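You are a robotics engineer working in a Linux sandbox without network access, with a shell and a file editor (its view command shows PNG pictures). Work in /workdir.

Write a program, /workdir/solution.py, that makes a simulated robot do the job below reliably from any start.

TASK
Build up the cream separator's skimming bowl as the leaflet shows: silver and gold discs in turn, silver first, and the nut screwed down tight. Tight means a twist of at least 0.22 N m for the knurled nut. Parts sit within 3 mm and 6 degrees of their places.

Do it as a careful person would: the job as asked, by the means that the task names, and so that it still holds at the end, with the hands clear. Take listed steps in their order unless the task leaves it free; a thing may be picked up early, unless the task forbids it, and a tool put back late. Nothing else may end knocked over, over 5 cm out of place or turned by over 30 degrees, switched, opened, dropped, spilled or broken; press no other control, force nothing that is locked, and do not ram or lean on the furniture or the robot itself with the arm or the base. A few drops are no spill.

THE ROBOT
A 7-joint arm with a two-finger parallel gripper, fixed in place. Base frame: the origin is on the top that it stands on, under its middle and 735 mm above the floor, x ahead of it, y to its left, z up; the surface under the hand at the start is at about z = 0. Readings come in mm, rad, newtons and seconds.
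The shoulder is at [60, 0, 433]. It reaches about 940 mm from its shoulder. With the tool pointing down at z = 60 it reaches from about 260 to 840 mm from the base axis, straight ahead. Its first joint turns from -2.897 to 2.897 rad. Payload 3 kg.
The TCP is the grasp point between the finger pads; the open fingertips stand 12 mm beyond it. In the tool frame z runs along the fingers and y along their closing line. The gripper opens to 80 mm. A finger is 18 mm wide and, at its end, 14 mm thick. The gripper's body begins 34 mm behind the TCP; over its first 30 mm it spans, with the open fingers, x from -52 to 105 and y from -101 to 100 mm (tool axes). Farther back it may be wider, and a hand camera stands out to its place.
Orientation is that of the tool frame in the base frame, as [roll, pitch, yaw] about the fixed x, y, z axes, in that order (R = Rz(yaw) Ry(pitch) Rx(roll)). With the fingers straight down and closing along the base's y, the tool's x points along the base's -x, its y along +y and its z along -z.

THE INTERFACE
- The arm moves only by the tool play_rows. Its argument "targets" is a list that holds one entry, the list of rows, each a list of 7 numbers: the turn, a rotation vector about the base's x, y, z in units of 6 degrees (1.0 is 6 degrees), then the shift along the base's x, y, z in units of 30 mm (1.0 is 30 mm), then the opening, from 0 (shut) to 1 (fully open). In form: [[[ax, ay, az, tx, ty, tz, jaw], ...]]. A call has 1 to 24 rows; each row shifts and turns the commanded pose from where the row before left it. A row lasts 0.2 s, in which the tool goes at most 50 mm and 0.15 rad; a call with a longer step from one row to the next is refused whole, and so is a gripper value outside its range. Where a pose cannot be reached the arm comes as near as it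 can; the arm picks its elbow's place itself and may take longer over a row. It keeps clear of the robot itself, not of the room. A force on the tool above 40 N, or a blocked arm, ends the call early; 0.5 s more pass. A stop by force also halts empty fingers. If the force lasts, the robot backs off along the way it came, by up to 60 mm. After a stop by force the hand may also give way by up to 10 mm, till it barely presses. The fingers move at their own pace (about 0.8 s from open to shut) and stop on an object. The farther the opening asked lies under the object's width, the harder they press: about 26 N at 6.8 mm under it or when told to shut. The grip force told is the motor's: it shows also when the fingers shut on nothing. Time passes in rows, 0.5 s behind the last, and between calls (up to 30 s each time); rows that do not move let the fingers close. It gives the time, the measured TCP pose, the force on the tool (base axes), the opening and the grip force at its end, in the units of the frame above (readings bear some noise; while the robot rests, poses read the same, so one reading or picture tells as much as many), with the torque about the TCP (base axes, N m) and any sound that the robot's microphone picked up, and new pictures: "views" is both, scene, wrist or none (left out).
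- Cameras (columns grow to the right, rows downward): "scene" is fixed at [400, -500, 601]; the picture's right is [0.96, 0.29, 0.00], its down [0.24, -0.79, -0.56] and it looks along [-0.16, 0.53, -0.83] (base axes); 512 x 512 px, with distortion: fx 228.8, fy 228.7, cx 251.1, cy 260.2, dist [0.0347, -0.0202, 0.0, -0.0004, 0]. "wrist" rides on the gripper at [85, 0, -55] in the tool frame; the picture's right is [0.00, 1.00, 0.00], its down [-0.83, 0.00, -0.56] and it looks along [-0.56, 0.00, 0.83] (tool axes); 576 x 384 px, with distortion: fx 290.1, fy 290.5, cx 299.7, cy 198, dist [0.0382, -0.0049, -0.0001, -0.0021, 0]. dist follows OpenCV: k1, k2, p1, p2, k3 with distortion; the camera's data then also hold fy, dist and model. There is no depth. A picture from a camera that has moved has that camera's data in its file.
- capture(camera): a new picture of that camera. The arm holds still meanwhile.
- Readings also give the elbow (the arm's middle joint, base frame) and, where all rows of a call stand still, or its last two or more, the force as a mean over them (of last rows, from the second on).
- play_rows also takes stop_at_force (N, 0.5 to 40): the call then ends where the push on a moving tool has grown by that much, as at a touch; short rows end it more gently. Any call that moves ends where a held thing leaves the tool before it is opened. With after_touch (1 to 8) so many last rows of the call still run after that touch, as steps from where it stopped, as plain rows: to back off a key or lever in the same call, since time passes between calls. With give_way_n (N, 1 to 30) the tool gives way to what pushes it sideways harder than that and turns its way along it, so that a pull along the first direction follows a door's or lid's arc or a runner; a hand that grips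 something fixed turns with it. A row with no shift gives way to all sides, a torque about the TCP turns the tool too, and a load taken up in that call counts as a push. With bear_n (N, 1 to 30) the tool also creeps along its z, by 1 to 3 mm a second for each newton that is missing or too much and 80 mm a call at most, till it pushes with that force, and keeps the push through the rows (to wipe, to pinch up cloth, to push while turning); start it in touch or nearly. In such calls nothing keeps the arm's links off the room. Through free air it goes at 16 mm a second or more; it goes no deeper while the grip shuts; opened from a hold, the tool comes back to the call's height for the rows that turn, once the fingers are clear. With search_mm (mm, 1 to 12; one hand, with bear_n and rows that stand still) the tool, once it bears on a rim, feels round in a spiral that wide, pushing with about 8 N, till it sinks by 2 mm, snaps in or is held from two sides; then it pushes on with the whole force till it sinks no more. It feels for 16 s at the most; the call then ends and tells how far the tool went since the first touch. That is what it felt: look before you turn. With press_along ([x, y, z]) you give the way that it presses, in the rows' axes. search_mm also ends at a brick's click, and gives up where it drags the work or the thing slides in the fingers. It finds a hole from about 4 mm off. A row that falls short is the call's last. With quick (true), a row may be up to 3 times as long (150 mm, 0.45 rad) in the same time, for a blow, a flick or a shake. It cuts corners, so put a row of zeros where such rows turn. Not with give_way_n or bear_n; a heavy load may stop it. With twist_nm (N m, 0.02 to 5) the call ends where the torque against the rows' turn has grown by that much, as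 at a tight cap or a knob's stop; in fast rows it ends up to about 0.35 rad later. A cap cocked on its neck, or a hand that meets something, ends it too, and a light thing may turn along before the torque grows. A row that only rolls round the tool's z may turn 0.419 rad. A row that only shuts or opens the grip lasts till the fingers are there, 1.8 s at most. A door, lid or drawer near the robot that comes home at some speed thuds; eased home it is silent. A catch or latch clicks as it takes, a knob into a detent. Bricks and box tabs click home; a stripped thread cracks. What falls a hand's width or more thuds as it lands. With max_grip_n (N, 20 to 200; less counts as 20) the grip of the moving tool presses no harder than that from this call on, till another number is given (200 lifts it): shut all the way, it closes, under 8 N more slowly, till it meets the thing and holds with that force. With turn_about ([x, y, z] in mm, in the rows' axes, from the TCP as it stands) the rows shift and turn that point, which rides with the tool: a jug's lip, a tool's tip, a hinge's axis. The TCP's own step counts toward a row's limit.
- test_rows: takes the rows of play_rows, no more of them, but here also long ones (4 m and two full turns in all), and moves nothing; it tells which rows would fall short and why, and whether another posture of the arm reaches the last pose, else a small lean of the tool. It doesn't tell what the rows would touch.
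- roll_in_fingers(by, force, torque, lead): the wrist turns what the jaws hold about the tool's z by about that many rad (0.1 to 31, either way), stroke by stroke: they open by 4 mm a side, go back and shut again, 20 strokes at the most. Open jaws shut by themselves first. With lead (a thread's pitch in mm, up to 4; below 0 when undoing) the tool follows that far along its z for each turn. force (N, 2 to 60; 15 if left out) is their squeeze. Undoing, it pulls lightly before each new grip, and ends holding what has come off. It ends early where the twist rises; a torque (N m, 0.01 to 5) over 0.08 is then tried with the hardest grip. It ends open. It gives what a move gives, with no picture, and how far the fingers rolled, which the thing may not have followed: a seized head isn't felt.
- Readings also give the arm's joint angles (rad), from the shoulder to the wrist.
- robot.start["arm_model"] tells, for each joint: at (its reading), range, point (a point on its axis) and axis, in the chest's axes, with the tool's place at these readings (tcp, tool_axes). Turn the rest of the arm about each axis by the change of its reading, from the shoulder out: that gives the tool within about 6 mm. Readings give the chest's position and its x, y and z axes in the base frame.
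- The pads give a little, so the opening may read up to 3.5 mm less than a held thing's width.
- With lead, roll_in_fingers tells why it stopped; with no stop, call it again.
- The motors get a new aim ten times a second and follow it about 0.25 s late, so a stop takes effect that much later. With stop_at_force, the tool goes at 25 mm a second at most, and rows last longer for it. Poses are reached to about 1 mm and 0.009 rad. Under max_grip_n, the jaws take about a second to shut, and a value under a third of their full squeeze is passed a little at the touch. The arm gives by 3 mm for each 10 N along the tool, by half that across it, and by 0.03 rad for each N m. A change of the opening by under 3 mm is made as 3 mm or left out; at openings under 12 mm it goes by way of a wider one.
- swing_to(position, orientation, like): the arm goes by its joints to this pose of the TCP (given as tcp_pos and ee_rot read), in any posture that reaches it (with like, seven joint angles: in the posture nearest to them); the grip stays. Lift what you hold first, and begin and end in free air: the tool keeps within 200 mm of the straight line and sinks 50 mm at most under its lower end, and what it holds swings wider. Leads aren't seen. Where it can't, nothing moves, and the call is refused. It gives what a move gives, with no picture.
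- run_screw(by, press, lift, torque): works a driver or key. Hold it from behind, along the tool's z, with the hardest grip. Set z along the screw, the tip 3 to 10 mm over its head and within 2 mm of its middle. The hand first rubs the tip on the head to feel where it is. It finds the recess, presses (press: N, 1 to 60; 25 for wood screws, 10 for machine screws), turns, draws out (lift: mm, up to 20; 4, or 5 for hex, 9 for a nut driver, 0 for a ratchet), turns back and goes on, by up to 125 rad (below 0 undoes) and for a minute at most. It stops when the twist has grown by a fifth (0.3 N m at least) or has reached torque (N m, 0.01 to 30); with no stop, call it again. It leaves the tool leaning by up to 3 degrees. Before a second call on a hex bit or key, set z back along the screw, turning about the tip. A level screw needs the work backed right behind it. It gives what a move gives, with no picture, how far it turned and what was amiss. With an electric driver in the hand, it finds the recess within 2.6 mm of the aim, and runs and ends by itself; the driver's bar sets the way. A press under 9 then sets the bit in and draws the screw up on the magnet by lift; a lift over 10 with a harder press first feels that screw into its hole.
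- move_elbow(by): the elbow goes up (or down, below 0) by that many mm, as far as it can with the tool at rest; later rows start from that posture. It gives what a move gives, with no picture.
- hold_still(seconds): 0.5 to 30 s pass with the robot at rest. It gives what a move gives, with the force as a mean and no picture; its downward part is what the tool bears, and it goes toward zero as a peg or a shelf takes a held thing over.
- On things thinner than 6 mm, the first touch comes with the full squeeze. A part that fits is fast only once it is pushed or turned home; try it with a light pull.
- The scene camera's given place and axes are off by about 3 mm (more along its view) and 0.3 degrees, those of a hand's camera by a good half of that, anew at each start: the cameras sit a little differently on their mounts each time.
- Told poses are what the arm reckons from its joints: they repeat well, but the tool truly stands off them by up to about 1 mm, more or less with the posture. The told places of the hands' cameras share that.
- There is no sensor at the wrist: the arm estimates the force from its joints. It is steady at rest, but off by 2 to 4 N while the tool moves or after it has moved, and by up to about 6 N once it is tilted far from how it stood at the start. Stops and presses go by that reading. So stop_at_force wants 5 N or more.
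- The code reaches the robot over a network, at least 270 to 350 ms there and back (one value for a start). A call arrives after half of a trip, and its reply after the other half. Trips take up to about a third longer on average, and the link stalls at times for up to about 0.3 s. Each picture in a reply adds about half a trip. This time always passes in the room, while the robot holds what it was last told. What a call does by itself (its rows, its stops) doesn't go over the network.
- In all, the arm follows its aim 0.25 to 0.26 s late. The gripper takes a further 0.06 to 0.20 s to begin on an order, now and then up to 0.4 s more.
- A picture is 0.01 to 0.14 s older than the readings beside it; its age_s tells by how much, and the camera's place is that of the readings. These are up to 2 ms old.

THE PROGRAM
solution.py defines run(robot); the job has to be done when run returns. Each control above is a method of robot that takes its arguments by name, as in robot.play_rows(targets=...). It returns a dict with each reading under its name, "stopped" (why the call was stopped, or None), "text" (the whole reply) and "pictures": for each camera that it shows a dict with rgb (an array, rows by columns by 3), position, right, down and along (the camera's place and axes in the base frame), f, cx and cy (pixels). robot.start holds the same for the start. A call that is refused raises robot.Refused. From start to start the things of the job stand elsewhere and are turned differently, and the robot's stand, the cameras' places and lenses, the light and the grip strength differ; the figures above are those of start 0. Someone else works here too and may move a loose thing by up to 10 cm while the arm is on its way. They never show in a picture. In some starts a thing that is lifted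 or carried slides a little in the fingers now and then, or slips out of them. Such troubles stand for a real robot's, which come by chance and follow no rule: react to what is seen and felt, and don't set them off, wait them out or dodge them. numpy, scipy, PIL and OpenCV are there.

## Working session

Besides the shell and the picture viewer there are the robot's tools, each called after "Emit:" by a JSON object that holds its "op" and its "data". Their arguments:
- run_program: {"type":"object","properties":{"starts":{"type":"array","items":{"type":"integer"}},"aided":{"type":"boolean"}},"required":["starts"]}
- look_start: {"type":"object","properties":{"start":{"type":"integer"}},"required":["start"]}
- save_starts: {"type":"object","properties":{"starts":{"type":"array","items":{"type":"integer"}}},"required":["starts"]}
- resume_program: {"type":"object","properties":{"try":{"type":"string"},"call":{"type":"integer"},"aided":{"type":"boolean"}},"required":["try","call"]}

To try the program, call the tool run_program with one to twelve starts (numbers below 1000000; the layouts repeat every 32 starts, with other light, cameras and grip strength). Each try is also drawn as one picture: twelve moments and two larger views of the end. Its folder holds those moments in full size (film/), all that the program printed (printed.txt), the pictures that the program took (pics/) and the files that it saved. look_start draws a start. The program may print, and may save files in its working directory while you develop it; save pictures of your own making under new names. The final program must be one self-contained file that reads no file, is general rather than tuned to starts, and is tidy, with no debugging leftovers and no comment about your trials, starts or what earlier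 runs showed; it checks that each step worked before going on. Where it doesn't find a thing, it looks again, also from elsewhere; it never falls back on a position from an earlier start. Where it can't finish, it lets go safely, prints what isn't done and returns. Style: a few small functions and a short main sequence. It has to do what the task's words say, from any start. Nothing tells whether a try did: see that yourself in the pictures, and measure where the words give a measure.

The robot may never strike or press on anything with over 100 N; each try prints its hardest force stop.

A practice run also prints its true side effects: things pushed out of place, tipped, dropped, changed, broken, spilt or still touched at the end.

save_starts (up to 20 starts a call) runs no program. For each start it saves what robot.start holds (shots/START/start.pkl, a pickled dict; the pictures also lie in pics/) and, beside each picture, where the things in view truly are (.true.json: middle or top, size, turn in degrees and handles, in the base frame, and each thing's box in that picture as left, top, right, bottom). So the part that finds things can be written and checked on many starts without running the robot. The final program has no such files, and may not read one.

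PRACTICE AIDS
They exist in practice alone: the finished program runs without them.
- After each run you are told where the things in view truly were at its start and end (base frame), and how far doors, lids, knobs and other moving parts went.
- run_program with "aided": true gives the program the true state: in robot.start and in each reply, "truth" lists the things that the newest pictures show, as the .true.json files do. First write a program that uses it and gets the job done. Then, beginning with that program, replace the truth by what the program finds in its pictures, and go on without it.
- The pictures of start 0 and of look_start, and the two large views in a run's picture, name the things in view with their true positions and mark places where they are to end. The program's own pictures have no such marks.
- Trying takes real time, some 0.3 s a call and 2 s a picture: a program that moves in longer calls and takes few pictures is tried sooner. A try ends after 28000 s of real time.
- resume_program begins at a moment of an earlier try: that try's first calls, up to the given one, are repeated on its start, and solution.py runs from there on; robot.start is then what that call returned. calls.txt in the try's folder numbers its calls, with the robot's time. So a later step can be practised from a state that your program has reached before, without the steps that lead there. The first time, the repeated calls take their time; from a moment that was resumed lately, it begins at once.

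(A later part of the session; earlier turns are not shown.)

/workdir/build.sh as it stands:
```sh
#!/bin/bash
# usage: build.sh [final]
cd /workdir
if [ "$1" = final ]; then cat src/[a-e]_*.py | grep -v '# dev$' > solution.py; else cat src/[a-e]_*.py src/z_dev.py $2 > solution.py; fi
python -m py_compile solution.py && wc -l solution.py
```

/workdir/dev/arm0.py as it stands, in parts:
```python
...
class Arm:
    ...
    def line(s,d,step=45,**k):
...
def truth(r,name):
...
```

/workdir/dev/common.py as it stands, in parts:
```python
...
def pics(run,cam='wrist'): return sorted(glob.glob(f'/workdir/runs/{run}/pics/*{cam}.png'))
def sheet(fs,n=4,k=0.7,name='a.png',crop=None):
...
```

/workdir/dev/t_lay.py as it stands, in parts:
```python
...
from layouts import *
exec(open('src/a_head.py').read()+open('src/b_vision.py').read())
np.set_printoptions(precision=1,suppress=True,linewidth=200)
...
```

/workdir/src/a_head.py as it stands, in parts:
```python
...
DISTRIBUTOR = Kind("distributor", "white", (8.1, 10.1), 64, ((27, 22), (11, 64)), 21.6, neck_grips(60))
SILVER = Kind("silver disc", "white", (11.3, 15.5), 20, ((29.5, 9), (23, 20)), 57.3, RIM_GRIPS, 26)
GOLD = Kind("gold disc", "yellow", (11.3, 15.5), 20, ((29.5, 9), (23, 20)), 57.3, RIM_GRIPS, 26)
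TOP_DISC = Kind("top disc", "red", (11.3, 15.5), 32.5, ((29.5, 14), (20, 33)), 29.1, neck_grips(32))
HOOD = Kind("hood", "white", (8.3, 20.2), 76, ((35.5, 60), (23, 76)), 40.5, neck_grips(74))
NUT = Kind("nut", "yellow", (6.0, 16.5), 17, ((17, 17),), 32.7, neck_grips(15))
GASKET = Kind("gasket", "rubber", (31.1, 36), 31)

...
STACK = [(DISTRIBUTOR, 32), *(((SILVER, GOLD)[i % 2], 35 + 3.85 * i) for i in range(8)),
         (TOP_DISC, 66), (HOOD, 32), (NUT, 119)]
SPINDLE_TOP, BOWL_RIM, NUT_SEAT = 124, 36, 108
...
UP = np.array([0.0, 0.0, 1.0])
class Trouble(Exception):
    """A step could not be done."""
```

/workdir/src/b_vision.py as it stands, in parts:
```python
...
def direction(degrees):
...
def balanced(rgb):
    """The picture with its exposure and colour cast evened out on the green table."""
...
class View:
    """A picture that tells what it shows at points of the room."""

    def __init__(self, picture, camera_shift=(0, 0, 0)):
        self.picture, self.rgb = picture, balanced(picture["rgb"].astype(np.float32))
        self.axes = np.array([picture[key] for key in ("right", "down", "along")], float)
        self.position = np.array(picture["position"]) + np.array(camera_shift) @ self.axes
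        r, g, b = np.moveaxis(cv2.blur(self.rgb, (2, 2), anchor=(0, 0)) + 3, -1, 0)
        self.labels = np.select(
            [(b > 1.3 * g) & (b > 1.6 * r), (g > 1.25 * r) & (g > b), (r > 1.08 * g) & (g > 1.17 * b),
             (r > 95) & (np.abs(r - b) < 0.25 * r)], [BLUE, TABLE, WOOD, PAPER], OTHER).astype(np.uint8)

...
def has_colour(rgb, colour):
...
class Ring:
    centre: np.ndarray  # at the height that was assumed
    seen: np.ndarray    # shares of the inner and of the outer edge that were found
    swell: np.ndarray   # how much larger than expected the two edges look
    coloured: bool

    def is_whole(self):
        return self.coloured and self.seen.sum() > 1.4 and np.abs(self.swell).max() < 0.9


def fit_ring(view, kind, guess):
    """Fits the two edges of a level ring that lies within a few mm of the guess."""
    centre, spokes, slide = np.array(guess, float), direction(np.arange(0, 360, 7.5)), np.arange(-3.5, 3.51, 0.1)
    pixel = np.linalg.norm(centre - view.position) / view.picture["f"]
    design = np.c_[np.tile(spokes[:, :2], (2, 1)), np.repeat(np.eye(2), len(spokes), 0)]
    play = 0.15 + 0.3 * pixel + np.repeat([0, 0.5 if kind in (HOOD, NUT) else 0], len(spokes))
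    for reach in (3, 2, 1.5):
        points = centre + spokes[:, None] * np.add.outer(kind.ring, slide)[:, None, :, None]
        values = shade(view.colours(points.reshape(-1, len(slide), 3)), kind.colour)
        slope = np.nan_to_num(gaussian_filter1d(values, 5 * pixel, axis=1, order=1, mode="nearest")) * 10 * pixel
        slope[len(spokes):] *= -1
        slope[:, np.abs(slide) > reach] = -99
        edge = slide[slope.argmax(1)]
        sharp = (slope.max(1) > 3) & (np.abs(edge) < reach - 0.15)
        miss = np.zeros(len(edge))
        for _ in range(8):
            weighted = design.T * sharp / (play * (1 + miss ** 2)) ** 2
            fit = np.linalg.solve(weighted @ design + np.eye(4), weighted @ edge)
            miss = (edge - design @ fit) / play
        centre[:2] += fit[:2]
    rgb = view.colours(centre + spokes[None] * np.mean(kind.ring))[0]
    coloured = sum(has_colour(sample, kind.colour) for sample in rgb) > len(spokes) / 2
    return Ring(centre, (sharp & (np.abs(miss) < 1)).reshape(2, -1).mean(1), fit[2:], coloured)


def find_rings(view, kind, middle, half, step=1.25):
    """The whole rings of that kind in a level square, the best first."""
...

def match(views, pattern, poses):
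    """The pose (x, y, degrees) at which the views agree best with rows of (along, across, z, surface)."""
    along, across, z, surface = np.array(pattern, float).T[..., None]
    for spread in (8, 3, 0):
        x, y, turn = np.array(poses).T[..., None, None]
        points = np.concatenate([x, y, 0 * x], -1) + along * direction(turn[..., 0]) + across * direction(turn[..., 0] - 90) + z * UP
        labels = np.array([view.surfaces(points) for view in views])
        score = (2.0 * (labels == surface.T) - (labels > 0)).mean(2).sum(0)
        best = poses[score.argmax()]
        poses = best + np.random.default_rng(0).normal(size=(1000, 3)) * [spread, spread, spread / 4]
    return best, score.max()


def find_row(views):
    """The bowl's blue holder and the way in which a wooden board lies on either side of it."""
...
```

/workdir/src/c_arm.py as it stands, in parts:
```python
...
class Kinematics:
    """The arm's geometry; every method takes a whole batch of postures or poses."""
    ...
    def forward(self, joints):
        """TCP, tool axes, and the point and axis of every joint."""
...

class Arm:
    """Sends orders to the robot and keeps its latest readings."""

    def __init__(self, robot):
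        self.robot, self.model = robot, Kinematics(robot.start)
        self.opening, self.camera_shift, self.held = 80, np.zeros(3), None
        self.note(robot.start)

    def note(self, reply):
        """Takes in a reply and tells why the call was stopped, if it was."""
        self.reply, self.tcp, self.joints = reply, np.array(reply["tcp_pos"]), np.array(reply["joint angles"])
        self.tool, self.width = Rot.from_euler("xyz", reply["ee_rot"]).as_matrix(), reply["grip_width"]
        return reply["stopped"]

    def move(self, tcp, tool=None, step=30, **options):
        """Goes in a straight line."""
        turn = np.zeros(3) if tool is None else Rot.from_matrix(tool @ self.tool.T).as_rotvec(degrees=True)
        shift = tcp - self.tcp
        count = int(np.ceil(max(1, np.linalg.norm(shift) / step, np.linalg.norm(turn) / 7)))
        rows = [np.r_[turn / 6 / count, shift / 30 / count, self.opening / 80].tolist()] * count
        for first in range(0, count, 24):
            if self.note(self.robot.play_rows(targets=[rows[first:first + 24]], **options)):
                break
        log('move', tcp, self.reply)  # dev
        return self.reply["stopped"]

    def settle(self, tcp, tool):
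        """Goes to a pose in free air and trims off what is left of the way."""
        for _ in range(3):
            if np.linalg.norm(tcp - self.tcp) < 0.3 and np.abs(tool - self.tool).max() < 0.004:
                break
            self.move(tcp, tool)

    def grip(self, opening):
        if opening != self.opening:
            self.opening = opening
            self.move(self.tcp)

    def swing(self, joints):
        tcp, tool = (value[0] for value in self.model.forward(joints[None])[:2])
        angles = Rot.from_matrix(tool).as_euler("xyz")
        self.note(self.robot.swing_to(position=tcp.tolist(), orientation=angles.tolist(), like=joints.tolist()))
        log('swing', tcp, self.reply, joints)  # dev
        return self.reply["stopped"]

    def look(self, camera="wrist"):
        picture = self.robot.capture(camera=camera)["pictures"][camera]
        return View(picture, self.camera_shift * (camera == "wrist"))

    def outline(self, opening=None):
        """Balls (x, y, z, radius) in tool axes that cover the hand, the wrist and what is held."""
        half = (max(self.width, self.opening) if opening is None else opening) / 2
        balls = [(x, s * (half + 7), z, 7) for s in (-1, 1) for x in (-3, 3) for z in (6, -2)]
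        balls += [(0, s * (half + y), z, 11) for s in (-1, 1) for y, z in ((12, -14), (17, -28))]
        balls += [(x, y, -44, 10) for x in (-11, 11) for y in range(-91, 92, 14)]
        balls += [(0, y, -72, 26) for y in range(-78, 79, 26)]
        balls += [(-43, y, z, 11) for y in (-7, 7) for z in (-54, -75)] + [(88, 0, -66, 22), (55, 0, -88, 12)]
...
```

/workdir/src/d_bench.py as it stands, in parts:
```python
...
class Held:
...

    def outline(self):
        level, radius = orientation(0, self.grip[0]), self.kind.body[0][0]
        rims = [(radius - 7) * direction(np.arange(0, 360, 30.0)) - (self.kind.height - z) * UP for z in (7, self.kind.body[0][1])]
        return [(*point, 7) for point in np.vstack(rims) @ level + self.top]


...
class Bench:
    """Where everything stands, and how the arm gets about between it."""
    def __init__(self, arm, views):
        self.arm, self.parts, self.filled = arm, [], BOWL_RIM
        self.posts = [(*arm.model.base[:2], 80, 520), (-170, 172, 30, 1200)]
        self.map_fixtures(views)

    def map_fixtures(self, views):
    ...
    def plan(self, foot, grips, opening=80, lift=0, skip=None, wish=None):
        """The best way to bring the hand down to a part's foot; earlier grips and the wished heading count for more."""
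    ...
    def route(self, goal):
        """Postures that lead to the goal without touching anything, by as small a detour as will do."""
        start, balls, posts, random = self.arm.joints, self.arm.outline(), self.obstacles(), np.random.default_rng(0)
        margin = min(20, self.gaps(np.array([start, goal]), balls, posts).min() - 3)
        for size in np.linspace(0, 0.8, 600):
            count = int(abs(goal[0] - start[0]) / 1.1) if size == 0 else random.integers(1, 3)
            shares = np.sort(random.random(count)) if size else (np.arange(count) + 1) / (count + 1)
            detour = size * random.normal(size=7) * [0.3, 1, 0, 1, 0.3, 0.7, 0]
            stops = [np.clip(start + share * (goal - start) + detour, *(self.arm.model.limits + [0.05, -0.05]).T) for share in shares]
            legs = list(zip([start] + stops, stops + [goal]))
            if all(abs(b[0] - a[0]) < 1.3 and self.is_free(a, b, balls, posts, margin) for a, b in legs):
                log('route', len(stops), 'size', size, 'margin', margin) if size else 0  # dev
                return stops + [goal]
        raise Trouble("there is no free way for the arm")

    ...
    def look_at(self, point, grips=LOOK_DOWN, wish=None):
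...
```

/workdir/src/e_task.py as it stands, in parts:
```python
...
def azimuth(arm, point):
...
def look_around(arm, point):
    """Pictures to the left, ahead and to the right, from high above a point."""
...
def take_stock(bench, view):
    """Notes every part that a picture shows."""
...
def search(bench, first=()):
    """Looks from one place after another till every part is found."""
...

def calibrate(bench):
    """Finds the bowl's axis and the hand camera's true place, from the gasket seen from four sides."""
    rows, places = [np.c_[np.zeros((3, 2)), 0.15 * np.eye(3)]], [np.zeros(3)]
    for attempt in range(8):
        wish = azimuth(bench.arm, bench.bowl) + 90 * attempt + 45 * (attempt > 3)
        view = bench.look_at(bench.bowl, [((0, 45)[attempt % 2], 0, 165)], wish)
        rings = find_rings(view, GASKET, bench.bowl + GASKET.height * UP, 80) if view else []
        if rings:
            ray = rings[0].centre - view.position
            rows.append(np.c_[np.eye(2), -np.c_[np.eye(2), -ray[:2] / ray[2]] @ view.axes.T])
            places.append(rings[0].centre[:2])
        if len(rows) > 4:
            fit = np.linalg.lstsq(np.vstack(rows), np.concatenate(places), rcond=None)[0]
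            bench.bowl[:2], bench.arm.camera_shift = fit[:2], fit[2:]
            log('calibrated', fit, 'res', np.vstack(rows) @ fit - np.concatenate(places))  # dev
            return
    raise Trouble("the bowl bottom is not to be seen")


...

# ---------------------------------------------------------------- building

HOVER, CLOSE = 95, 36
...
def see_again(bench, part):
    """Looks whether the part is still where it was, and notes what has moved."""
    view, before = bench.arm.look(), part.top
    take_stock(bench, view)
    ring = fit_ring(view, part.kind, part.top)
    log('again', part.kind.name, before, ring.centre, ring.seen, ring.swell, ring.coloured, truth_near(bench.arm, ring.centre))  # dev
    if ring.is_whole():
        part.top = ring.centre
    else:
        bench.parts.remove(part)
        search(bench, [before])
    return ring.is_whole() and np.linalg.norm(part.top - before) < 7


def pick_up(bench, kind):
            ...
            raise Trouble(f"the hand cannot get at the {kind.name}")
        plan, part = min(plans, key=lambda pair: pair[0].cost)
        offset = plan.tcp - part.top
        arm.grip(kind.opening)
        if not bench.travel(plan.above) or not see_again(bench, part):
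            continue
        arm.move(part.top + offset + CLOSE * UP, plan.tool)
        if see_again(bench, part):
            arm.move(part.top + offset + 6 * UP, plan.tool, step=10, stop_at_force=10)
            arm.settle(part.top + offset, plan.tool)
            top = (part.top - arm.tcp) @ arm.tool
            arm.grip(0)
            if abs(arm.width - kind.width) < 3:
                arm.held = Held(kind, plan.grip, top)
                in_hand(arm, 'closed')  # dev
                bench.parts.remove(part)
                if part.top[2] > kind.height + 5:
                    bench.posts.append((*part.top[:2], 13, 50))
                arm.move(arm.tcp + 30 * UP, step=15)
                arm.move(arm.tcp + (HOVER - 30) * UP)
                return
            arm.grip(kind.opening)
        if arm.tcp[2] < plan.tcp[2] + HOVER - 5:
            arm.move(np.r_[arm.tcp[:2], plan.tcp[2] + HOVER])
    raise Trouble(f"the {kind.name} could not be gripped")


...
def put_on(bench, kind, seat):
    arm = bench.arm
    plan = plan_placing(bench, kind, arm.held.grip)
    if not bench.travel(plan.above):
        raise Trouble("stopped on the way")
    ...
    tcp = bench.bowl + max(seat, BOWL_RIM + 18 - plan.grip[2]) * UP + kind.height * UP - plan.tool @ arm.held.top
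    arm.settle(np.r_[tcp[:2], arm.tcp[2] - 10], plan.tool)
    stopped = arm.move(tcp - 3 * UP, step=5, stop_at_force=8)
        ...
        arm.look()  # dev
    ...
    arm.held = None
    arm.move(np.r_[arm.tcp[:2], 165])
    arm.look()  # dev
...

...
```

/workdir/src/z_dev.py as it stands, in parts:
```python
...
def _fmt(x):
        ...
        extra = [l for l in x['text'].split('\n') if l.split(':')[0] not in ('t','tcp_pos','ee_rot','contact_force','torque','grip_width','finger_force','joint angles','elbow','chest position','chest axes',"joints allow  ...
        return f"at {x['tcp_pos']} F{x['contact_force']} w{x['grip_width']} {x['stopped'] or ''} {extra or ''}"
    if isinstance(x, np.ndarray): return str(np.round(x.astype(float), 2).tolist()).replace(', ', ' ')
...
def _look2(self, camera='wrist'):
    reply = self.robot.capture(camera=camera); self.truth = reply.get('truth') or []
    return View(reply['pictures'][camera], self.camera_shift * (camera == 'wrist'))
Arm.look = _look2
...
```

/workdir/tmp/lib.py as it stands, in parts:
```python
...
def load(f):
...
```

```bash
cd /workdir; cat $(ls -d runs/*/ | tail -1)log.txt | cut -c1-160
```

```text
1 move [324.2 342.7 390.0] at [323.7, 342.7, 390.1] F[-1.5, -0.9, 0.5] w80.1  
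4 swing [330.0 380.0 200.0] at [329.8, 380.5, 200.0] F[-1.2, -0.8, 1.6] w80.1   [0.95 0.21 0.0 2.51 0.0 0.42 0.08]
4 (0 0 0) 1 err [-0.1 0.5 0.4] [-0.15 0.0 -0.0] (-1.30 -0.70 1.60)
4 (0 0 0) 1 err [-0.1 0.5 0.4] [-0.15 0.0 -0.0] (-1.20 -0.80 1.60)
4 (0 0 0) 1 err [-0.1 0.5 0.4] [-0.15 0.0 -0.0] (-1.30 -0.80 1.60)
4 (0.50 0 0) 1 err [0.3 0.1 0.1] [-0.15 0.0 -0.0] (-1.40 -0.30 1.70)
4 (0.50 0 0) 1 err [-0.2 0.1 0.1] [-0.15 0.0 -0.0] (-1.40 -0.30 1.70)
4 (-0.50 0 0) 1 err [0.3 0.1 0.1] [-0.15 0.0 -0.0] (-1.30 -0.30 1.70)
4 (-0.50 0 0) 1 err [-0.1 0.4 0.1] [-0.15 0.0 -0.0] (-1.40 -0.30 1.70)
4 (0 0.50 0) 1 err [-0.1 -0.1 0.1] [-0.15 0.0 -0.0] (-1.40 -0.30 1.60)
4 (0 0.50 0) 1 err [-0.1 -0.6 0.1] [-0.15 0.0 -0.0] (-1.50 -0.30 1.70)
4 (0 -1 0) 1 err [-0.1 0.4 0.1] [-0.15 0.0 -0.0] (-1.50 -0.30 1.70)
4 (0 0 0) 1 err [-0.1 0.3 0.1] [-0.15 0.0 -0.0] (-1.50 -0.30 1.60)
4 (0 0 -10) 2 err [-0.1 0.6 0.1] [-0.15 0.0 -0.0] (-2.00 -0.50 0.80)
4 (0 0 0) 2 err [-0.1 0.5 0.2] [-0.15 0.0 -0.0] (-1.90 -0.50 0.80)
4 (0 0 -10) 2 err [-0.1 0.8 -0.4] [-0.15 0.0 -0.0] (-0.20 -1.20 1.20)
4 (0 0 -10) 2 err [-0.4 0.7 0.1] [-0.15 0.0 -0.0] (-0.30 -0.50 0.90)
4 (0 0 30) 2 err [0.1 -0.5 -0.5] [-0.15 0.0 -0.0] (-0.30 -0.80 0.90)
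4 (0 0 0) 2 err [0.2 -0.4 -0.8] [-0.15 0.0 -0.0] (-0.20 -0.80 0.90)
4 (0 0 -10) 2 err [0.1 0.0 -0.4] [-0.15 0.0 -0.0] (-0.90 -0.60 1.40)
4 (0 0 -10) 2 err [0.2 0.0 -0.5] [-0.15 0.0 -0.0] (-0.80 0.10 1.00)
4 (0 0 -10) 2 err [-0.1 0.0 -0.2] [-0.15 0.0 -0.0] (-0.80 -0.30 2.10)
4 (0 0 -10) 2 err [0.1 -0.1 0.5] [-0.15 0.0 -0.0] (-0.60 -0.70 2.40)
4 (0 0 0) 2 err [0.1 -0.1 0.5] [-0.15 0.0 -0.0] (-0.60 -0.60 2.40)
31 swing [330.0 380.0 200.0] at [330.0, 380.0, 200.0] F[-2.1, -1.1, 1.7] w80.1   [1.16 0.43 0.0 2.16 -0.66 1.18 -0.47]
31 (0 0 0) 1 err [-0.1 0.2 0.1] [-0.01 -0.17 0.04] (-2.20 -1.20 1.60)
31 (0 0 0) 1 err [0.0 0.2 0.1] [-0.01 -0.17 0.04] (-2.30 -1.10 1.70)
31 (0 0 0) 1 err [-0.1 0.2 0.1] [-0.01 -0.17 0.16] (-2.30 -1.20 1.60)
31 (0.50 0 0) 1 err [-0.5 0.2 0.1] [-0.01 -0.17 0.04] (-2.30 -1.20 1.70)
31 (0.50 0 0) 1 err [-0.1 -0.2 -0.1] [-0.01 -0.17 0.16] (-2.10 -0.80 1.50)
31 (-0.50 0 0) 1 err [0.4 -0.2 -0.1] [-0.01 -0.17 0.04] (-2.00 -0.90 1.50)
31 (-0.50 0 0) 1 err [0.0 0.2 0.0] [-0.01 -0.17 0.04] (-2.10 -1.00 1.40)
31 (0 0.50 0) 1 err [0.1 -0.4 0.0] [-0.01 -0.17 0.04] (-2.10 -1.00 1.30)
31 (0 0.50 0) 1 err [0.5 -0.2 0.1] [-0.01 -0.17 0.16] (-2.30 -1.10 1.30)
31 (0 -1 0) 1 err [0.1 -0.1 0.0] [-0.01 -0.17 0.04] (-2.50 -1.10 1.40)
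31 (0 0 0) 1 err [0.1 -0.1 -0.1] [-0.01 -0.17 0.16] (-2.60 -1.10 1.50)
31 (0 0 -10) 2 err [0.1 0.1 0.3] [-0.01 -0.17 0.04] (-2.30 -1.50 3.30)
31 (0 0 0) 2 err [0.0 0.0 0.3] [-0.01 -0.17 0.04] (-2.20 -1.40 3.30)
31 (0 0 -10) 2 err [0.1 -0.1 0.0] [-0.01 -0.17 0.16] (-2.50 -1.10 3.10)
31 (0 0 -10) 2 err [0.0 0.5 -0.1] [-0.01 -0.17 0.04] (-3.60 -1.70 3.00)
31 (0 0 30) 2 err [0.0 0.0 -0.1] [0.04 -0.14 0.16] (-2.20 -1.30 1.40)
31 (0 0 0) 2 err [0.0 0.0 0.0] [-0.01 -0.17 0.16] (-2.20 -1.40 1.30)
31 (0 0 -10) 2 err [-0.4 0.3 -0.2] [-0.01 -0.17 0.04] (-2.10 -2.00 1.50)
31 (0 0 -10) 2 err [-0.4 -0.1 0.1] [-0.01 -0.17 0.16] (-2.00 -3.00 2.10)
31 (0 0 -10) 2 err [0.0 -0.1 -0.7] [-0.01 -0.17 0.04] (-2.70 -2.90 1.80)
31 (0 0 -10) 2 err [-0.2 0.1 0.2] [-0.01 -0.17 0.04] (-2.50 -2.70 2.60)
31 (0 0 0) 2 err [-0.3 0.1 0.4] [-0.01 -0.17 0.04] (-2.40 -2.70 2.30)
```

```bash
cd /workdir; cat > dev/t_cal.py <<'EOF'
exec(open('dev/common.py').read())
def skew(d): return np.cross(d,np.eye(3))   # rows: d x e_i
def solve(obs,rot=True,scale=True,Z=31):
    A=[np.c_[np.zeros((7,2)),np.diag([1/1.7,1/1.7,1/2.5,*[1/0.003 if rot else 1e6]*3,1/0.7])]]; b=[np.zeros(7)]
    for v,r in obs:
        d=r.centre-v.position; sig=0.1+np.linalg.norm(d)/1500
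        S=np.c_[v.axes.T,-skew(d).T@v.axes.T,UP]      # shift of the seen point
        M=np.c_[np.eye(2),-d[:2]/d[2]]
        A.append(np.c_[np.eye(2),-M@S]/sig); b.append(r.centre[:2]/sig)
        if scale:
            s=np.linalg.norm(d)/200*0.8
            A.append(np.r_[0,0,-S[2]][None]/s); b.append([r.swell[0]/31.1*-d[2]/s])
    A=np.vstack(A); b=np.concatenate(b); x=np.linalg.lstsq(A,b,rcond=None)[0]
    return x,(A@x-b)[7:],np.sqrt(np.diag(np.linalg.inv(A.T@A)))
E=[]
for run in ['012_start8']+[f'011_start{s}' for s in (0,1,5,10,12,15,19,22,25,27,31)]:
    B=np.array([330,380,31.]) if run[2]=='2' else np.r_[[t for t in json.load(open(f'runs/{run}/truth.json')) if t['name']=='bowl bottom'][0]['centre'][:2],31]
    obs=[]
    for f in pics(run)[1:17]:
        v=View(load(f)); r=fit_ring(v,GASKET,fit_ring(v,GASKET,B).centre)
        if r.seen.sum()>1.5: obs.append((v,r))
    for rot,sc in((1,1),(1,0),(0,1)):
        x,res,sd=solve(obs,rot,sc); print(run,len(obs),'B',x[:2]-B[:2],'e',x[2:5],'w',np.degrees(x[5:8]),'dz %.2f'%x[8],'rms %.2f'%res.std(), 'sd',sd[2:5] )
        if rot and sc: E.append(x)
print(np.mean(E,0),np.std(E,0))
EOF
python dev/t_cal.py
```

```text
012_start8 15 B [ 0.59 -0.57] e [-0.68 -2.5  -4.92] w [-0.   -0.    0.06] dz -1.89 rms 0.70 sd [0.2  0.25 0.23]
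012_start8 15 B [ 0.6  -0.56] e [-0.7  -2.41 -4.74] w [0.01 0.   0.06] dz -2.14 rms 0.45 sd [0.2  0.26 0.24]
012_start8 15 B [ 0.59 -0.57] e [-0.67 -2.49 -4.92] w [0. 0. 0.] dz -1.89 rms 0.74 sd [0.08 0.11 0.23]
011_start0 8 B [ 0.89 -0.79] e [ 1.03 -0.29 -0.75] w [-0.18 -0.08  0.17] dz -0.74 rms 1.04 sd [0.25 0.37 0.4 ]
011_start0 8 B [ 0.86 -0.76] e [ 0.95 -0.17 -0.4 ] w [-0.16 -0.06  0.17] dz -1.02 rms 0.41 sd [0.26 0.38 0.44]
011_start0 8 B [ 0.87 -0.62] e [ 0.78  0.67 -0.77] w [-0. -0.  0.] dz -1.10 rms 1.36 sd [0.11 0.16 0.4 ]
011_start1 7 B [-0.32  0.84] e [ 0.51 -0.8  -2.21] w [-0.11  0.14 -0.15] dz -0.81 rms 1.28 sd [0.36 0.36 0.43]
011_start1 7 B [-0.34  0.83] e [ 0.58 -0.68 -1.67] w [-0.09  0.13 -0.16] dz -1.23 rms 0.53 sd [0.36 0.37 0.58]
011_start1 7 B [-0.27  0.72] e [ 1.1  -0.24 -2.26] w [-0.  0. -0.] dz -0.98 rms 1.49 sd [0.11 0.16 0.42]
011_start5 8 B [ 0.27 -0.93] e [-0.19 -1.26 -0.12] w [-0.06 -0.34  0.08] dz -1.00 rms 1.03 sd [0.27 0.37 0.41]
011_start5 8 B [ 0.22 -0.91] e [-0.47 -1.12  0.58] w [-0.04 -0.26  0.08] dz -1.57 rms 0.56 sd [0.3  0.38 0.48]
011_start5 8 B [ 0.28 -0.63] e [-1.71 -0.83  0.43] w [-0. -0.  0.] dz -1.63 rms 1.68 sd [0.11 0.16 0.4 ]
011_start10 7 B [ 0.61 -1.17] e [-0.87 -0.64  0.91] w [-0.02  0.02  0.04] dz -0.01 rms 0.97 sd [0.35 0.37 0.42]
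011_start10 7 B [ 0.6  -1.15] e [-0.81 -0.55  1.76] w [-0.01  0.    0.03] dz -0.66 rms 0.40 sd [0.36 0.37 0.56]
011_start10 7 B [ 0.62 -1.18] e [-0.77 -0.54  0.9 ] w [-0.  0.  0.] dz -0.03 rms 0.98 sd [0.11 0.16 0.42]
011_start12 8 B [-0.29 -0.52] e [ 1.25 -1.35 -0.64] w [-0.05 -0.13 -0.13] dz -0.47 rms 1.17 sd [0.25 0.36 0.41]
011_start12 8 B [-0.33 -0.53] e [ 1.12 -1.19 -0.2 ] w [-0.02 -0.11 -0.12] dz -0.81 rms 0.42 sd [0.26 0.36 0.46]
011_start12 8 B [-0.37 -0.48] e [ 0.54 -1.09 -0.52] w [-0. -0. -0.] dz -0.65 rms 1.42 sd [0.11 0.16 0.4 ]
011_start15 9 B [-0.14  0.35] e [-1.33 -0.15  0.57] w [-0.1  -0.03 -0.16] dz -0.93 rms 1.51 sd [0.26 0.35 0.4 ]
011_start15 9 B [-0.17  0.32] e [-1.29 -0.12  1.26] w [-0.1  -0.04 -0.17] dz -1.48 rms 0.49 sd [0.26 0.35 0.43]
011_start15 9 B [-0.2   0.28] e [-1.57  0.36  0.48] w [-0. -0. -0.] dz -1.00 rms 1.65 sd [0.11 0.15 0.39]
011_start19 9 B [0.96 0.26] e [ 1.36  0.83 -1.27] w [ 0.1  -0.06  0.02] dz -0.86 rms 1.19 sd [0.25 0.33 0.41]
011_start19 9 B [0.94 0.25] e [ 1.18  0.63 -0.48] w [ 0.04 -0.03  0.03] dz -1.48 rms 0.46 sd [0.25 0.35 0.45]
011_start19 9 B [0.96 0.36] e [ 1.07  0.34 -1.08] w [ 0. -0.  0.] dz -0.83 rms 1.27 sd [0.11 0.16 0.39]
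011_start22 8 B [-0.76  0.19] e [-0.5  -0.63 -1.27] w [-0.1  -0.1   0.12] dz -0.79 rms 1.05 sd [0.31 0.37 0.41]
011_start22 8 B [-0.8   0.19] e [-0.68 -0.57 -0.61] w [-0.09 -0.05  0.12] dz -1.28 rms 0.50 sd [0.32 0.37 0.46]
011_start22 8 B [-0.86  0.17] e [-0.89 -0.12 -1.31] w [-0. -0.  0.] dz -0.96 rms 1.19 sd [0.11 0.16 0.4 ]
011_start25 7 B [-0.16  1.32] e [ 0.44  0.15 -4.12] w [-0.22  0.14  0.03] dz -1.34 rms 1.09 sd [0.35 0.37 0.43]
011_start25 7 B [-0.17  1.31] e [ 0.5   0.21 -3.71] w [-0.21  0.12  0.02] dz -1.65 rms 0.78 sd [0.37 0.37 0.6 ]
011_start25 7 B [-0.14  1.16] e [ 1.05  1.19 -4.2 ] w [-0.  0. -0.] dz -1.54 rms 1.34 sd [0.11 0.16 0.42]
011_start27 7 B [-0.66 -1.06] e [ 0.66 -0.7  -1.3 ] w [-0.25 -0.07  0.18] dz -0.14 rms 1.01 sd [0.29 0.38 0.49]
011_start27 7 B [-0.73 -1.09] e [ 0.53 -0.35 -0.66] w [-0.17 -0.03  0.17] dz -0.69 rms 0.42 sd [0.3  0.42 0.54]
011_start27 7 B [-0.81 -1.06] e [ 0.52  0.59 -1.06] w [-0.  0.  0.] dz -0.73 rms 1.43 sd [0.14 0.16 0.48]
011_start31 7 B [ 1.07 -0.32] e [ 2.08 -0.94 -0.56] w [ 0.05 -0.02 -0.06] dz -0.70 rms 1.11 sd [0.35 0.35 0.42]
011_start31 7 B [ 1.05 -0.32] e [ 2.11 -0.88 -0.09] w [ 0.05 -0.03 -0.06] dz -1.07 rms 0.60 sd [0.35 0.36 0.57]
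011_start31 7 B [ 1.09 -0.31] e [ 1.97 -1.17 -0.52] w [ 0. -0. -0.] dz -0.69 rms 1.14 sd [0.11 0.16 0.42]
[363.84 285.47   0.31  -0.69  -1.31  -0.    -0.     0.    -0.81] [103.16 219.41   0.99   0.79   1.66   0.     0.     0.     0.48]
```

```bash
cd /workdir; python - <<'EOF'
s=open('src/a_head.py').read()
s=s.replace('(31.1, 36), 31)','(30.9, 35.7), 32)')
open('src/a_head.py','w').write(s)
s=open('src/b_vision.py').read()
s=s.replace('''    def __init__(self, picture, camera_shift=(0, 0, 0)):
        self.picture, self.rgb = picture, balanced(picture["rgb"].astype(np.float32))
        self.axes = np.array([picture[key] for key in ("right", "down", "along")], float)
        self.position = np.array(picture["position"]) + np.array(camera_shift) @ self.axes
''','''    def __init__(self, picture, mount_error=np.zeros(6)):
        self.picture, self.rgb = picture, balanced(picture["rgb"].astype(np.float32))
        told = np.array([picture[key] for key in ("right", "down", "along")], float)
        self.position = picture["position"] + mount_error[:3] @ told
        self.axes = Rot.from_rotvec(mount_error[3:] @ told).apply(told)
''')
s=s.replace('''    swell: np.ndarray   # how much larger than expected the two edges look
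    coloured: bool

    def is_whole(self):
        return self.coloured and self.seen.sum() > 1.4 and np.abs(self.swell).max() < 0.9
''','''    swell: np.ndarray   # how much larger than expected the two edges look
    alike: bool         # right in colour and size

    def is_whole(self):
        return self.alike and self.seen.sum() > 1.4
''')
s=s.replace('''    coloured = sum(has_colour(sample, kind.colour) for sample in rgb) > len(spokes) / 2
    return Ring(centre, (sharp & (np.abs(miss) < 1)).reshape(2, -1).mean(1), fit[2:], coloured)''','''    coloured = sum(has_colour(sample, kind.colour) for sample in rgb) > len(spokes) / 2
    sized = abs(fit[2:].mean()) < 0.4 + 0.03 * kind.ring[1] and np.abs(fit[2:]).max() < 1.35
    return Ring(centre, (sharp & (np.abs(miss) < 1)).reshape(2, -1).mean(1), fit[2:], coloured and sized)''')
s=s.replace('''def match(views''','''def fit_mount(views, centres):
    """The bowl's place and the hand camera's error (shift, turn) that explain where the gasket was seen."""
    rows, values = [np.c_[np.zeros((7, 2)), np.diag(1 / np.array([1.7, 1.7, 2.5, 0.003, 0.003, 0.003, 0.7]))]], [np.zeros(7)]
    for view, centre in zip(views, centres):
        ray = centre - view.position
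        effects = np.vstack([view.axes, np.cross(view.axes, ray), UP])
        noise = 0.1 + np.linalg.norm(ray) / 1500
        rows.append(np.c_[np.eye(2), -np.c_[np.eye(2), -ray[:2] / ray[2]] @ effects.T] / noise)
        values.append(centre[:2] / noise)
    fit = np.linalg.lstsq(np.vstack(rows), np.concatenate(values), rcond=None)[0]
    log('calibrated', len(views), fit[:5], np.degrees(fit[5:8]), fit[8], 'rms', (np.vstack(rows) @ fit - np.concatenate(values))[7:].std())  # dev
    return fit[:2], fit[2:8]


def match(views''')
open('src/b_vision.py','w').write(s)
EOF
python -c "
exec(open('dev/common.py').read())
log=print
fs=pics('012_start8'); V=[View(load(f)) for f in fs[1:17]]
R=[(v,find_rings(v,GASKET,[330,380,32],80)) for v in V]; R=[(v,r[0]) for v,r in R if r]
print(np.mean([r.swell for v,r in R],0))
B,e=fit_mount([v for v,r in R],[r.centre for v,r in R])
for f,z in zip(fs[17:],(64,64,64,208)):
    r=fit_ring(View(load(f),e),DISTRIBUTOR,[143,498,64] if z<100 else [331,382,207.8]); print(f[-13:],r)
for f in fs[1:6]:
    v=View(load(f))
    for k in (DISTRIBUTOR,TOP_DISC,HOOD,NUT,SILVER,GOLD): print(f[-13:],k.name,[r.centre[:2].round().tolist() for r in find_rings(v,k,[*v.position[:2],k.height+k.rests_at],500)])
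print(fit_ring(View(load(fs[1])),TOP_DISC,[88,336,32.5]))
"
```

```text
[-0.23 -0.35]
calibrated 14 [330.61 379.43  -0.71  -2.38  -4.79] [0.   0.   0.06] -1.2829678807704854 rms 0.4156550684007504
054_wrist.png Ring(centre=array([142.94, 498.42,  64.  ]), seen=array([1.  , 0.96]), swell=array([-0.09,  0.09]), alike=np.True_)
056_wrist.png Ring(centre=array([142.29, 498.77,  64.  ]), seen=array([1., 1.]), swell=array([0.04, 0.03]), alike=np.True_)
063_wrist.png Ring(centre=array([142.24, 499.39,  64.  ]), seen=array([0.9 , 0.88]), swell=array([0.2, 0. ]), alike=np.True_)
069_wrist.png Ring(centre=array([331.14, 384.32, 207.8 ]), seen=array([0.9 , 0.77]), swell=array([0.19, 0.05]), alike=np.True_)
004_wrist.png distributor []
004_wrist.png top disc []
004_wrist.png hood [[216.0, 314.0]]
004_wrist.png nut []
004_wrist.png silver disc [[371.0, 585.0], [282.0, 585.0], [371.0, 675.0], [282.0, 675.0]]
004_wrist.png gold disc [[282.0, 177.0]]
006_wrist.png distributor [[146.0, 501.0]]
006_wrist.png top disc []
006_wrist.png hood []
006_wrist.png nut [[212.0, 402.0]]
006_wrist.png silver disc [[288.0, 587.0], [288.0, 676.0], [378.0, 587.0]]
006_wrist.png gold disc []
009_wrist.png distributor []
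009_wrist.png top disc []
009_wrist.png hood [[223.0, 310.0]]
009_wrist.png nut []
009_wrist.png silver disc []
009_wrist.png gold disc [[289.0, 172.0], [289.0, 83.0], [378.0, 83.0], [378.0, 173.0]]
012_wrist.png distributor []
012_wrist.png top disc []
012_wrist.png hood [[223.0, 311.0]]
012_wrist.png nut [[213.0, 396.0]]
012_wrist.png silver disc []
012_wrist.png gold disc [[289.0, 175.0], [378.0, 175.0], [289.0, 86.0], [378.0, 86.0]]
014_wrist.png distributor [[149.0, 499.0]]
014_wrist.png top disc []
014_wrist.png hood []
014_wrist.png nut [[214.0, 400.0]]
014_wrist.png silver disc [[289.0, 585.0], [289.0, 673.0], [378.0, 585.0], [378.0, 674.0]]
014_wrist.png gold disc []
Ring(centre=array([ 88.04, 337.27,  32.5 ]), seen=array([0.27, 0.81]), swell=array([-1.23,  1.  ]), alike=np.True_)
```

```bash
cd /workdir; python - <<'EOF'
s=open('src/c_arm.py').read()
a=s.index('class Arm:'); b=s.index('    def outline')
s=s[:a]+'''class Arm:
    """Sends orders to the robot, and keeps its latest readings and the pose that it aims at."""

    def __init__(self, robot):
        self.robot, self.model = robot, Kinematics(robot.start)
        self.opening, self.mount_error, self.held = 80, np.zeros(6), None
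        self.note(robot.start)

    def note(self, reply, aim=None):
        """Takes in a reply and tells why the call was stopped, if it was."""
        self.reply, self.tcp, self.joints = reply, np.array(reply["tcp_pos"]), np.array(reply["joint angles"])
        self.tool, self.width = Rot.from_euler("xyz", reply["ee_rot"]).as_matrix(), reply["grip_width"]
        reached = aim and not reply["stopped"] and np.linalg.norm(aim[0] - self.tcp) < 4
        self.aim = aim if reached else (self.tcp, self.tool)
        return reply["stopped"]

    def move(self, tcp, tool=None, step=30, **options):
        """Goes in a straight line."""
        start, turn = self.aim[0], Rot.from_matrix(np.eye(3) if tool is None else tool @ self.aim[1].T)
        count = int(np.ceil(max(1, np.linalg.norm(tcp - start) / step, turn.magnitude() / 0.12)))
        row = np.r_[turn.as_rotvec(degrees=True) / 6 / count, (tcp - start) / 30 / count, self.opening / 80].tolist()
        for first in range(0, count, 24):
            rows = [row] * min(24, count - first)
            aim = self.aim[0] + (tcp - start) * len(rows) / count, (turn ** (len(rows) / count)).as_matrix() @ self.aim[1]
            if self.note(self.robot.play_rows(targets=[rows], **options), aim):
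                break
        log('move', tcp, self.reply)  # dev
        return self.reply["stopped"]

    def move_to_height(self, z, **options):
        return self.move(np.r_[self.aim[0][:2], z], **options)

    def grip(self, opening):
        if opening != self.opening:
            self.opening = opening
            self.move(self.aim[0])

    def swing(self, joints):
        tcp, tool = (value[0] for value in self.model.forward(joints[None])[:2])
        angles = Rot.from_matrix(tool).as_euler("xyz")
        self.note(self.robot.swing_to(position=tcp.tolist(), orientation=angles.tolist(), like=joints.tolist()), (tcp, tool))
        log('swing', tcp, self.reply, joints)  # dev
        return self.reply["stopped"]

    def look(self, camera="wrist"):
        picture = self.robot.capture(camera=camera)["pictures"][camera]
        return View(picture, self.mount_error * (camera == "wrist"))

'''+s[b:]
open('src/c_arm.py','w').write(s)
s=open('src/z_dev.py').read().replace('self.camera_shift','self.mount_error').replace("{x['stopped'] or ''} {extra or ''}","{(x['stopped'] or '').split('; the commanded')[0]} {[l for l in extra if l != x['stopped']] or ''}")
open('src/z_dev.py','w').write(s)
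s=open('src/d_bench.py').read().replace('margin = min(20,','margin = min(14,')
open('src/d_bench.py','w').write(s)
s=open('src/e_task.py').read()
a=s.index('def calibrate'); b=s.index('# ---------------------------------------------------------------- building')
s=s[:a]+'''def calibrate(bench, views):
    """Finds the bowl's axis and the hand camera's true place from the gasket, seen from all sides."""
    def gaskets(some):
        return [(view, ring.centre) for view in some for ring in find_rings(view, GASKET, bench.bowl + GASKET.height * UP, 80)[:1]]

    far, near = gaskets(views), []
    for turn, tilt in ((0, 0), (90, 45), (180, 0), (270, 45), (200, 45), (120, 0), (160, 30), (240, 15)):
        if len(near) < 4 and (view := bench.look_at(bench.bowl, [(tilt, 0, 165)], azimuth(bench.arm, bench.bowl) + turn)):
            views.append(view)
            near += gaskets([view])
    if len(near) < 3:
        raise Trouble("the bowl bottom is not to be seen")
    bench.bowl[:2], bench.arm.mount_error = fit_mount(*zip(*far, *near))


def survey(arm):
    scene = [View(arm.robot.start["pictures"]["scene"])]
    arm.move_to_height(390)
    views = [] if find_row(scene)[1] > 0.25 else look_around(arm, arm.tcp)
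    holder, score = find_row(scene + views)
    if score < 0.25:
        raise Trouble("the bowl's holder is not to be found")
    views += look_around(arm, np.r_[holder[:2], 0])
    bench = Bench(arm, scene + views)
    for side in (-1, 1):
        views += filter(None, [bench.look_at(bench.bowl + side * 270 * direction(bench.turn))])
    bench.map_fixtures(scene + views)
    calibrate(bench, views)
    for view in views:
        take_stock(bench, View(view.picture, arm.mount_error))
    log('stock', [(p.kind.name[:4], p.top[:2]) for p in bench.parts])  # dev
    search(bench)
    return bench


'''+s[b:]
s=s.replace('''            arm.move(part.top + offset + 6 * UP, plan.tool, step=10, stop_at_force=10)
            arm.settle(part.top + offset, plan.tool)
''','''            arm.move(part.top + offset, step=10, stop_at_force=10)
''').replace('arm.move(arm.tcp + 30 * UP, step=15)','arm.move_to_height(plan.tcp[2] + 30, step=15)').replace('arm.move(arm.tcp + (HOVER - 30) * UP)','arm.move_to_height(plan.tcp[2] + HOVER)')
s=s.replace('arm.move(np.r_[arm.tcp[:2], plan.tcp[2] + HOVER])','arm.move_to_height(plan.tcp[2] + HOVER)').replace('arm.settle(np.r_[tcp[:2], arm.tcp[2] - 10], plan.tool)','arm.move(np.r_[tcp[:2], arm.tcp[2] - 10], plan.tool)').replace('arm.move(np.r_[arm.tcp[:2], 165])','arm.move_to_height(165)').replace('ring.coloured','ring.alike')
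open('src/e_task.py','w').write(s)
s=open('src/d_bench.py').read().replace('self.arm, self.parts, self.filled = arm, [], BOWL_RIM','self.arm, self.parts, self.todo, self.filled = arm, [], list(STACK), BOWL_RIM')
open('src/d_bench.py','w').write(s)
EOF
./build.sh
```

```text
724 solution.py
```

Emit:
{"op": "run_program", "data": {"starts": [8], "aided": true}}

```text
start 8: the program ran to its end; ended at 200 s after 105 calls; force stops 0; side effects: porch sep disc0 is still touched; porch sep disc3 is still touched; picture: runs/014_start8/film.png
truly, at the start (base frame, mm): milk distributor middle [142.0, 499.0, 32.0], turned 52.0 degrees; silver disc middle [285.0, 675.0, 36.0], turned -90.0 degrees; silver disc middle [375.0, 675.0, 36.0], turned -90.0 degrees; silver disc middle [285.0, 585.0, 36.0], turned -90.0 degrees; silver disc middle [375.0, 585.0, 36.0], turned -90.0 degrees; gold disc middle [285.0, 175.0, 36.0], turned -90.0 degrees; gold disc middle [375.0, 175.0, 36.0], turned -90.0 degrees; gold disc middle [285.0, 85.0, 36.0], turned -90.0 degrees; gold disc middle [375.0, 85.0, 36.0], turned -90.0 degrees; top disc middle [90.0, 336.0, 16.0], turned -174.0 degrees; bowl hood middle [218.0, 313.0, 38.0], turned -2.0 degrees; knurled nut middle [208.0, 398.0, 9.0], turned 51.0 degrees; bowl bottom middle [330.0, 380.0, 66.0], turned -90.0 degrees; skimming bowl leaflet middle [552.0, 273.0, 133.0], turned -88.0 degrees
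truly, at the end (base frame, mm): milk distributor middle [330.0, 380.0, 64.0], turned 21.0 degrees; silver disc middle [331.0, 380.0, 56.0], turned -125.0 degrees; silver disc middle [375.0, 675.0, 36.0], turned -90.0 degrees; silver disc middle [375.0, 585.0, 36.0], turned -90.0 degrees; gold disc middle [330.0, 380.0, 49.0], turned -59.0 degrees; gold disc middle [331.0, 380.0, 64.0], turned -53.0 degrees; gold disc middle [285.0, 85.0, 36.0], turned -90.0 degrees; top disc middle [90.0, 336.0, 16.0], turned -174.0 degrees; bowl hood middle [218.0, 313.0, 38.0], turned -2.0 degrees; knurled nut middle [208.0, 398.0, 9.0], turned 51.0 degrees; bowl bottom middle [330.0, 380.0, 66.0], turned -90.0 degrees; skimming bowl leaflet middle [552.0, 273.0, 133.0], turned -88.0 degrees
Not done: stuck
end t 199.3
```

```bash
cd /workdir; grep -v " plan \| swing \| move " $(ls -d runs/*/ | tail -1)log.txt | cut -c1-200
```

```text
14 fixtures [335.25 380.13 0.0] 90.28 (456.16 270.26 91.73) [[-1.0 -0.0 0.0 -752.1]] [695.25 -249.87 50.0]
22 fixtures [336.19 379.75 0.0] 90.16 (457.37 269.66 92.01) [[-1.0 -0.0 0.0 -752.25]] [696.19 -250.25 50.0]
44 calibrated 9 [330.66 379.42 -0.75 -2.46 -4.58] [0.0 0.01 0.07] -1.02 rms 0.44
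44 stock ((silv [376.01 584.75]) (silv [285.8 584.63]) (silv [375.95 674.5]) (silv [285.83 674.73]) (gold [285.44 174.19]) (hood [219.13 312.31]) (nut [208.65 398.27]) (dist [143.08 498.31]) (gold [28
62 again distributor [143.08 498.31 64.0] [142.69 498.38 64.0] [1.0 1.0] [-0.13 0.08] True (milk distributor (142.00 499.00 32.00) 0 (0.00 64.00))
64 again distributor [142.69 498.38 64.0] [142.69 498.39 64.0] [1.0 1.0] [0.04 0.02] True (milk distributor (142.00 499.00 32.00) 0 (0.00 64.00))
69 in hand closed [0.13 0.29 -3.9] [-0.3 -0.2 -3.9] [0.94 0.83] [0.14 -0.06] True truth ([-0.42 -0.3 -3.8] 0)
75 in hand hover [0.13 0.29 -3.9] [-1.46 -0.63 -3.91] [0.85 0.62] [0.26 0.05] True truth ([-0.52 -0.22 -4.4] 0)
82 PUT distributor short by 0.11 side [-0.15 0.05] (-1.10 0.30 1.60) stopped in row 21: the force on the tool changed by as much as was asked; the commanded pose now lies on the row's line, as far alo
84 placed (milk distributor (330.00 379.00 64.00) 0 (32.00 96.00))
91 again silver disc [285.88 584.96 46.0] [285.74 584.31 46.0] [1.0 0.94] [-0.03 0.27] True (silver disc (285.00 585.00 36.00) 0 (26.00 46.00))
94 again silver disc [285.74 584.31 46.0] [285.61 584.23 46.0] [1.0 0.94] [-0.01 0.17] True (silver disc (285.00 585.00 36.00) 0 (26.00 46.00))
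99 in hand closed [13.93 -0.18 -7.43] [14.12 0.64 -7.24] [1.0 1.0] [0.17 0.12] True truth ([13.47 -0.08 -7.75] 0)
102 route 1 size 0.02 margin 14
106 in hand hover [13.93 -0.18 -7.43] [14.28 0.53 -7.08] [0.79 1.0] [0.24 0.09] True truth ([13.43 -0.52 -7.35] 0)
112 PUT silver disc short by -3.00 side [0.11 -0.2] (-2.70 -0.20 2.60) None
115 placed (silver disc (330.00 380.00 45.00) 0 (35.00 55.00))
120 again gold disc [285.44 174.19 46.0] [285.41 174.33 46.0] [1.0 1.0] [0.12 0.23] True (gold disc (285.00 175.00 36.00) 0 (26.00 46.00))
122 again gold disc [285.41 174.33 46.0] [285.37 174.14 46.0] [0.96 1.0] [0.01 0.15] True (gold disc (285.00 175.00 36.00) 0 (26.00 46.00))
128 in hand closed [13.98 0.19 -7.39] [13.94 0.12 -7.42] [0.54 0.98] [0.03 0.05] True truth ([13.23 -0.06 -7.99] 0)
131 route 1 size 0.02 margin 14
134 in hand hover [13.98 0.19 -7.39] [14.12 0.34 -7.24] [0.67 0.9] [0.31 0.1] True truth ([14.11 -0.18 -7.52] 0)
140 PUT gold disc short by -1.99 side [-0.03 0.15] (-1.60 -1.70 7.10) None
144 placed (gold disc (330.00 381.00 49.00) 0 (39.00 59.00))
150 again silver disc [285.57 674.32 46.0] [285.69 674.3 46.0] [1.0 1.0] [0.01 0.28] True (silver disc (285.00 675.00 36.00) 0 (26.00 46.00))
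152 again silver disc [285.69 674.3 46.0] [285.66 674.42 46.0] [1.0 1.0] [0.04 0.2] True (silver disc (285.00 675.00 36.00) 0 (26.00 46.00))
158 in hand closed [13.88 0.21 -7.5] [13.78 0.67 -7.59] [1.0 0.94] [0.15 0.11] True truth ([13.22 -0.1 -8.01] 0)
163 in hand hover [13.88 0.21 -7.5] [14.03 -0.84 -7.35] [0.65 0.88] [0.2 0.03] True truth ([13.16 -0.16 -7.77] 0)
170 PUT silver disc short by -2.98 side [0.12 -0.19] (-2.40 -3.10 1.70) None
173 placed (silver disc (330.00 380.00 53.00) 0 (43.00 63.00))
178 again gold disc [375.49 174.15 46.0] [375.63 174.4 46.0] [1.0 0.98] [0.12 0.21] True (gold disc (375.00 175.00 36.00) 0 (26.00 46.00))
180 again gold disc [375.63 174.4 46.0] [375.29 174.36 46.0] [1.0 1.0] [0.03 0.12] True (gold disc (375.00 175.00 36.00) 0 (26.00 46.00))
186 in hand closed [13.93 -0.2 -6.87] [13.61 -0.41 -7.19] [0.69 0.96] [0.21 0.15] True truth ([13.4 -0.24 -7.82] 0)
189 route 1 size 0.01 margin 14
193 in hand hover [13.93 -0.2 -6.87] [13.69 -0.09 -7.11] [0.67 0.94] [0.33 0.15] True truth ([12.9 0.07 -7.61] 0)
199 PUT gold disc short by 4.31 side [0.89 -0.14] (-1.80 -1.00 2.70) stopped in row 18: the force on the tool changed by as much as was asked; the commanded pose now lies on the row's line, as far alo
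```

```bash
cd /workdir; tail -8 runs/014_start8/log.txt | cut -c1-260; python -c "
exec(open('dev/common.py').read())
fs=pics('014_start8'); sheet(fs[-12:],4,1.3,crop=(140,384,150,450))"
```

```text
189 plan [330.66 379.42 49.0] (45 5 5) h 315.00 gap 18.64 spare 0.81 n 40
189 route 1 size 0.01 margin 14
191 swing [348.42 336.33 147.64] at [349.1, 335.9, 147.6] F[-2.1, -1.8, 2.5] w57.6   [1.08 0.48 0.0 2.28 -0.87 1.0 -0.41]
193 swing [327.13 382.95 149.0] at [327.4, 382.7, 149.5] F[-0.9, -1.1, 2.6] w57.6   [1.17 0.51 0.0 2.22 -0.89 1.0 -0.46]
193 in hand hover [13.93 -0.2 -6.87] [13.69 -0.09 -7.11] [0.67 0.94] [0.33 0.15] True truth ([12.9 0.07 -7.61] 0)
195 move [327.31 382.64 139.5] at [327.6, 383.0, 139.1] F[-1.6, -1.5, 2.3] w57.6  
199 move [327.31 382.64 51.29] at [328.2, 382.5, 58.6] F[-1.8, -1.0, 2.7] w57.6 stopped in row 18: the force on the tool changed by as much as was asked 
199 PUT gold disc short by 4.31 side [0.89 -0.14] (-1.80 -1.00 2.70) stopped in row 18: the force on the tool changed by as much as was asked; the commanded pose now lies on the row's line, as far along as the tool got
```

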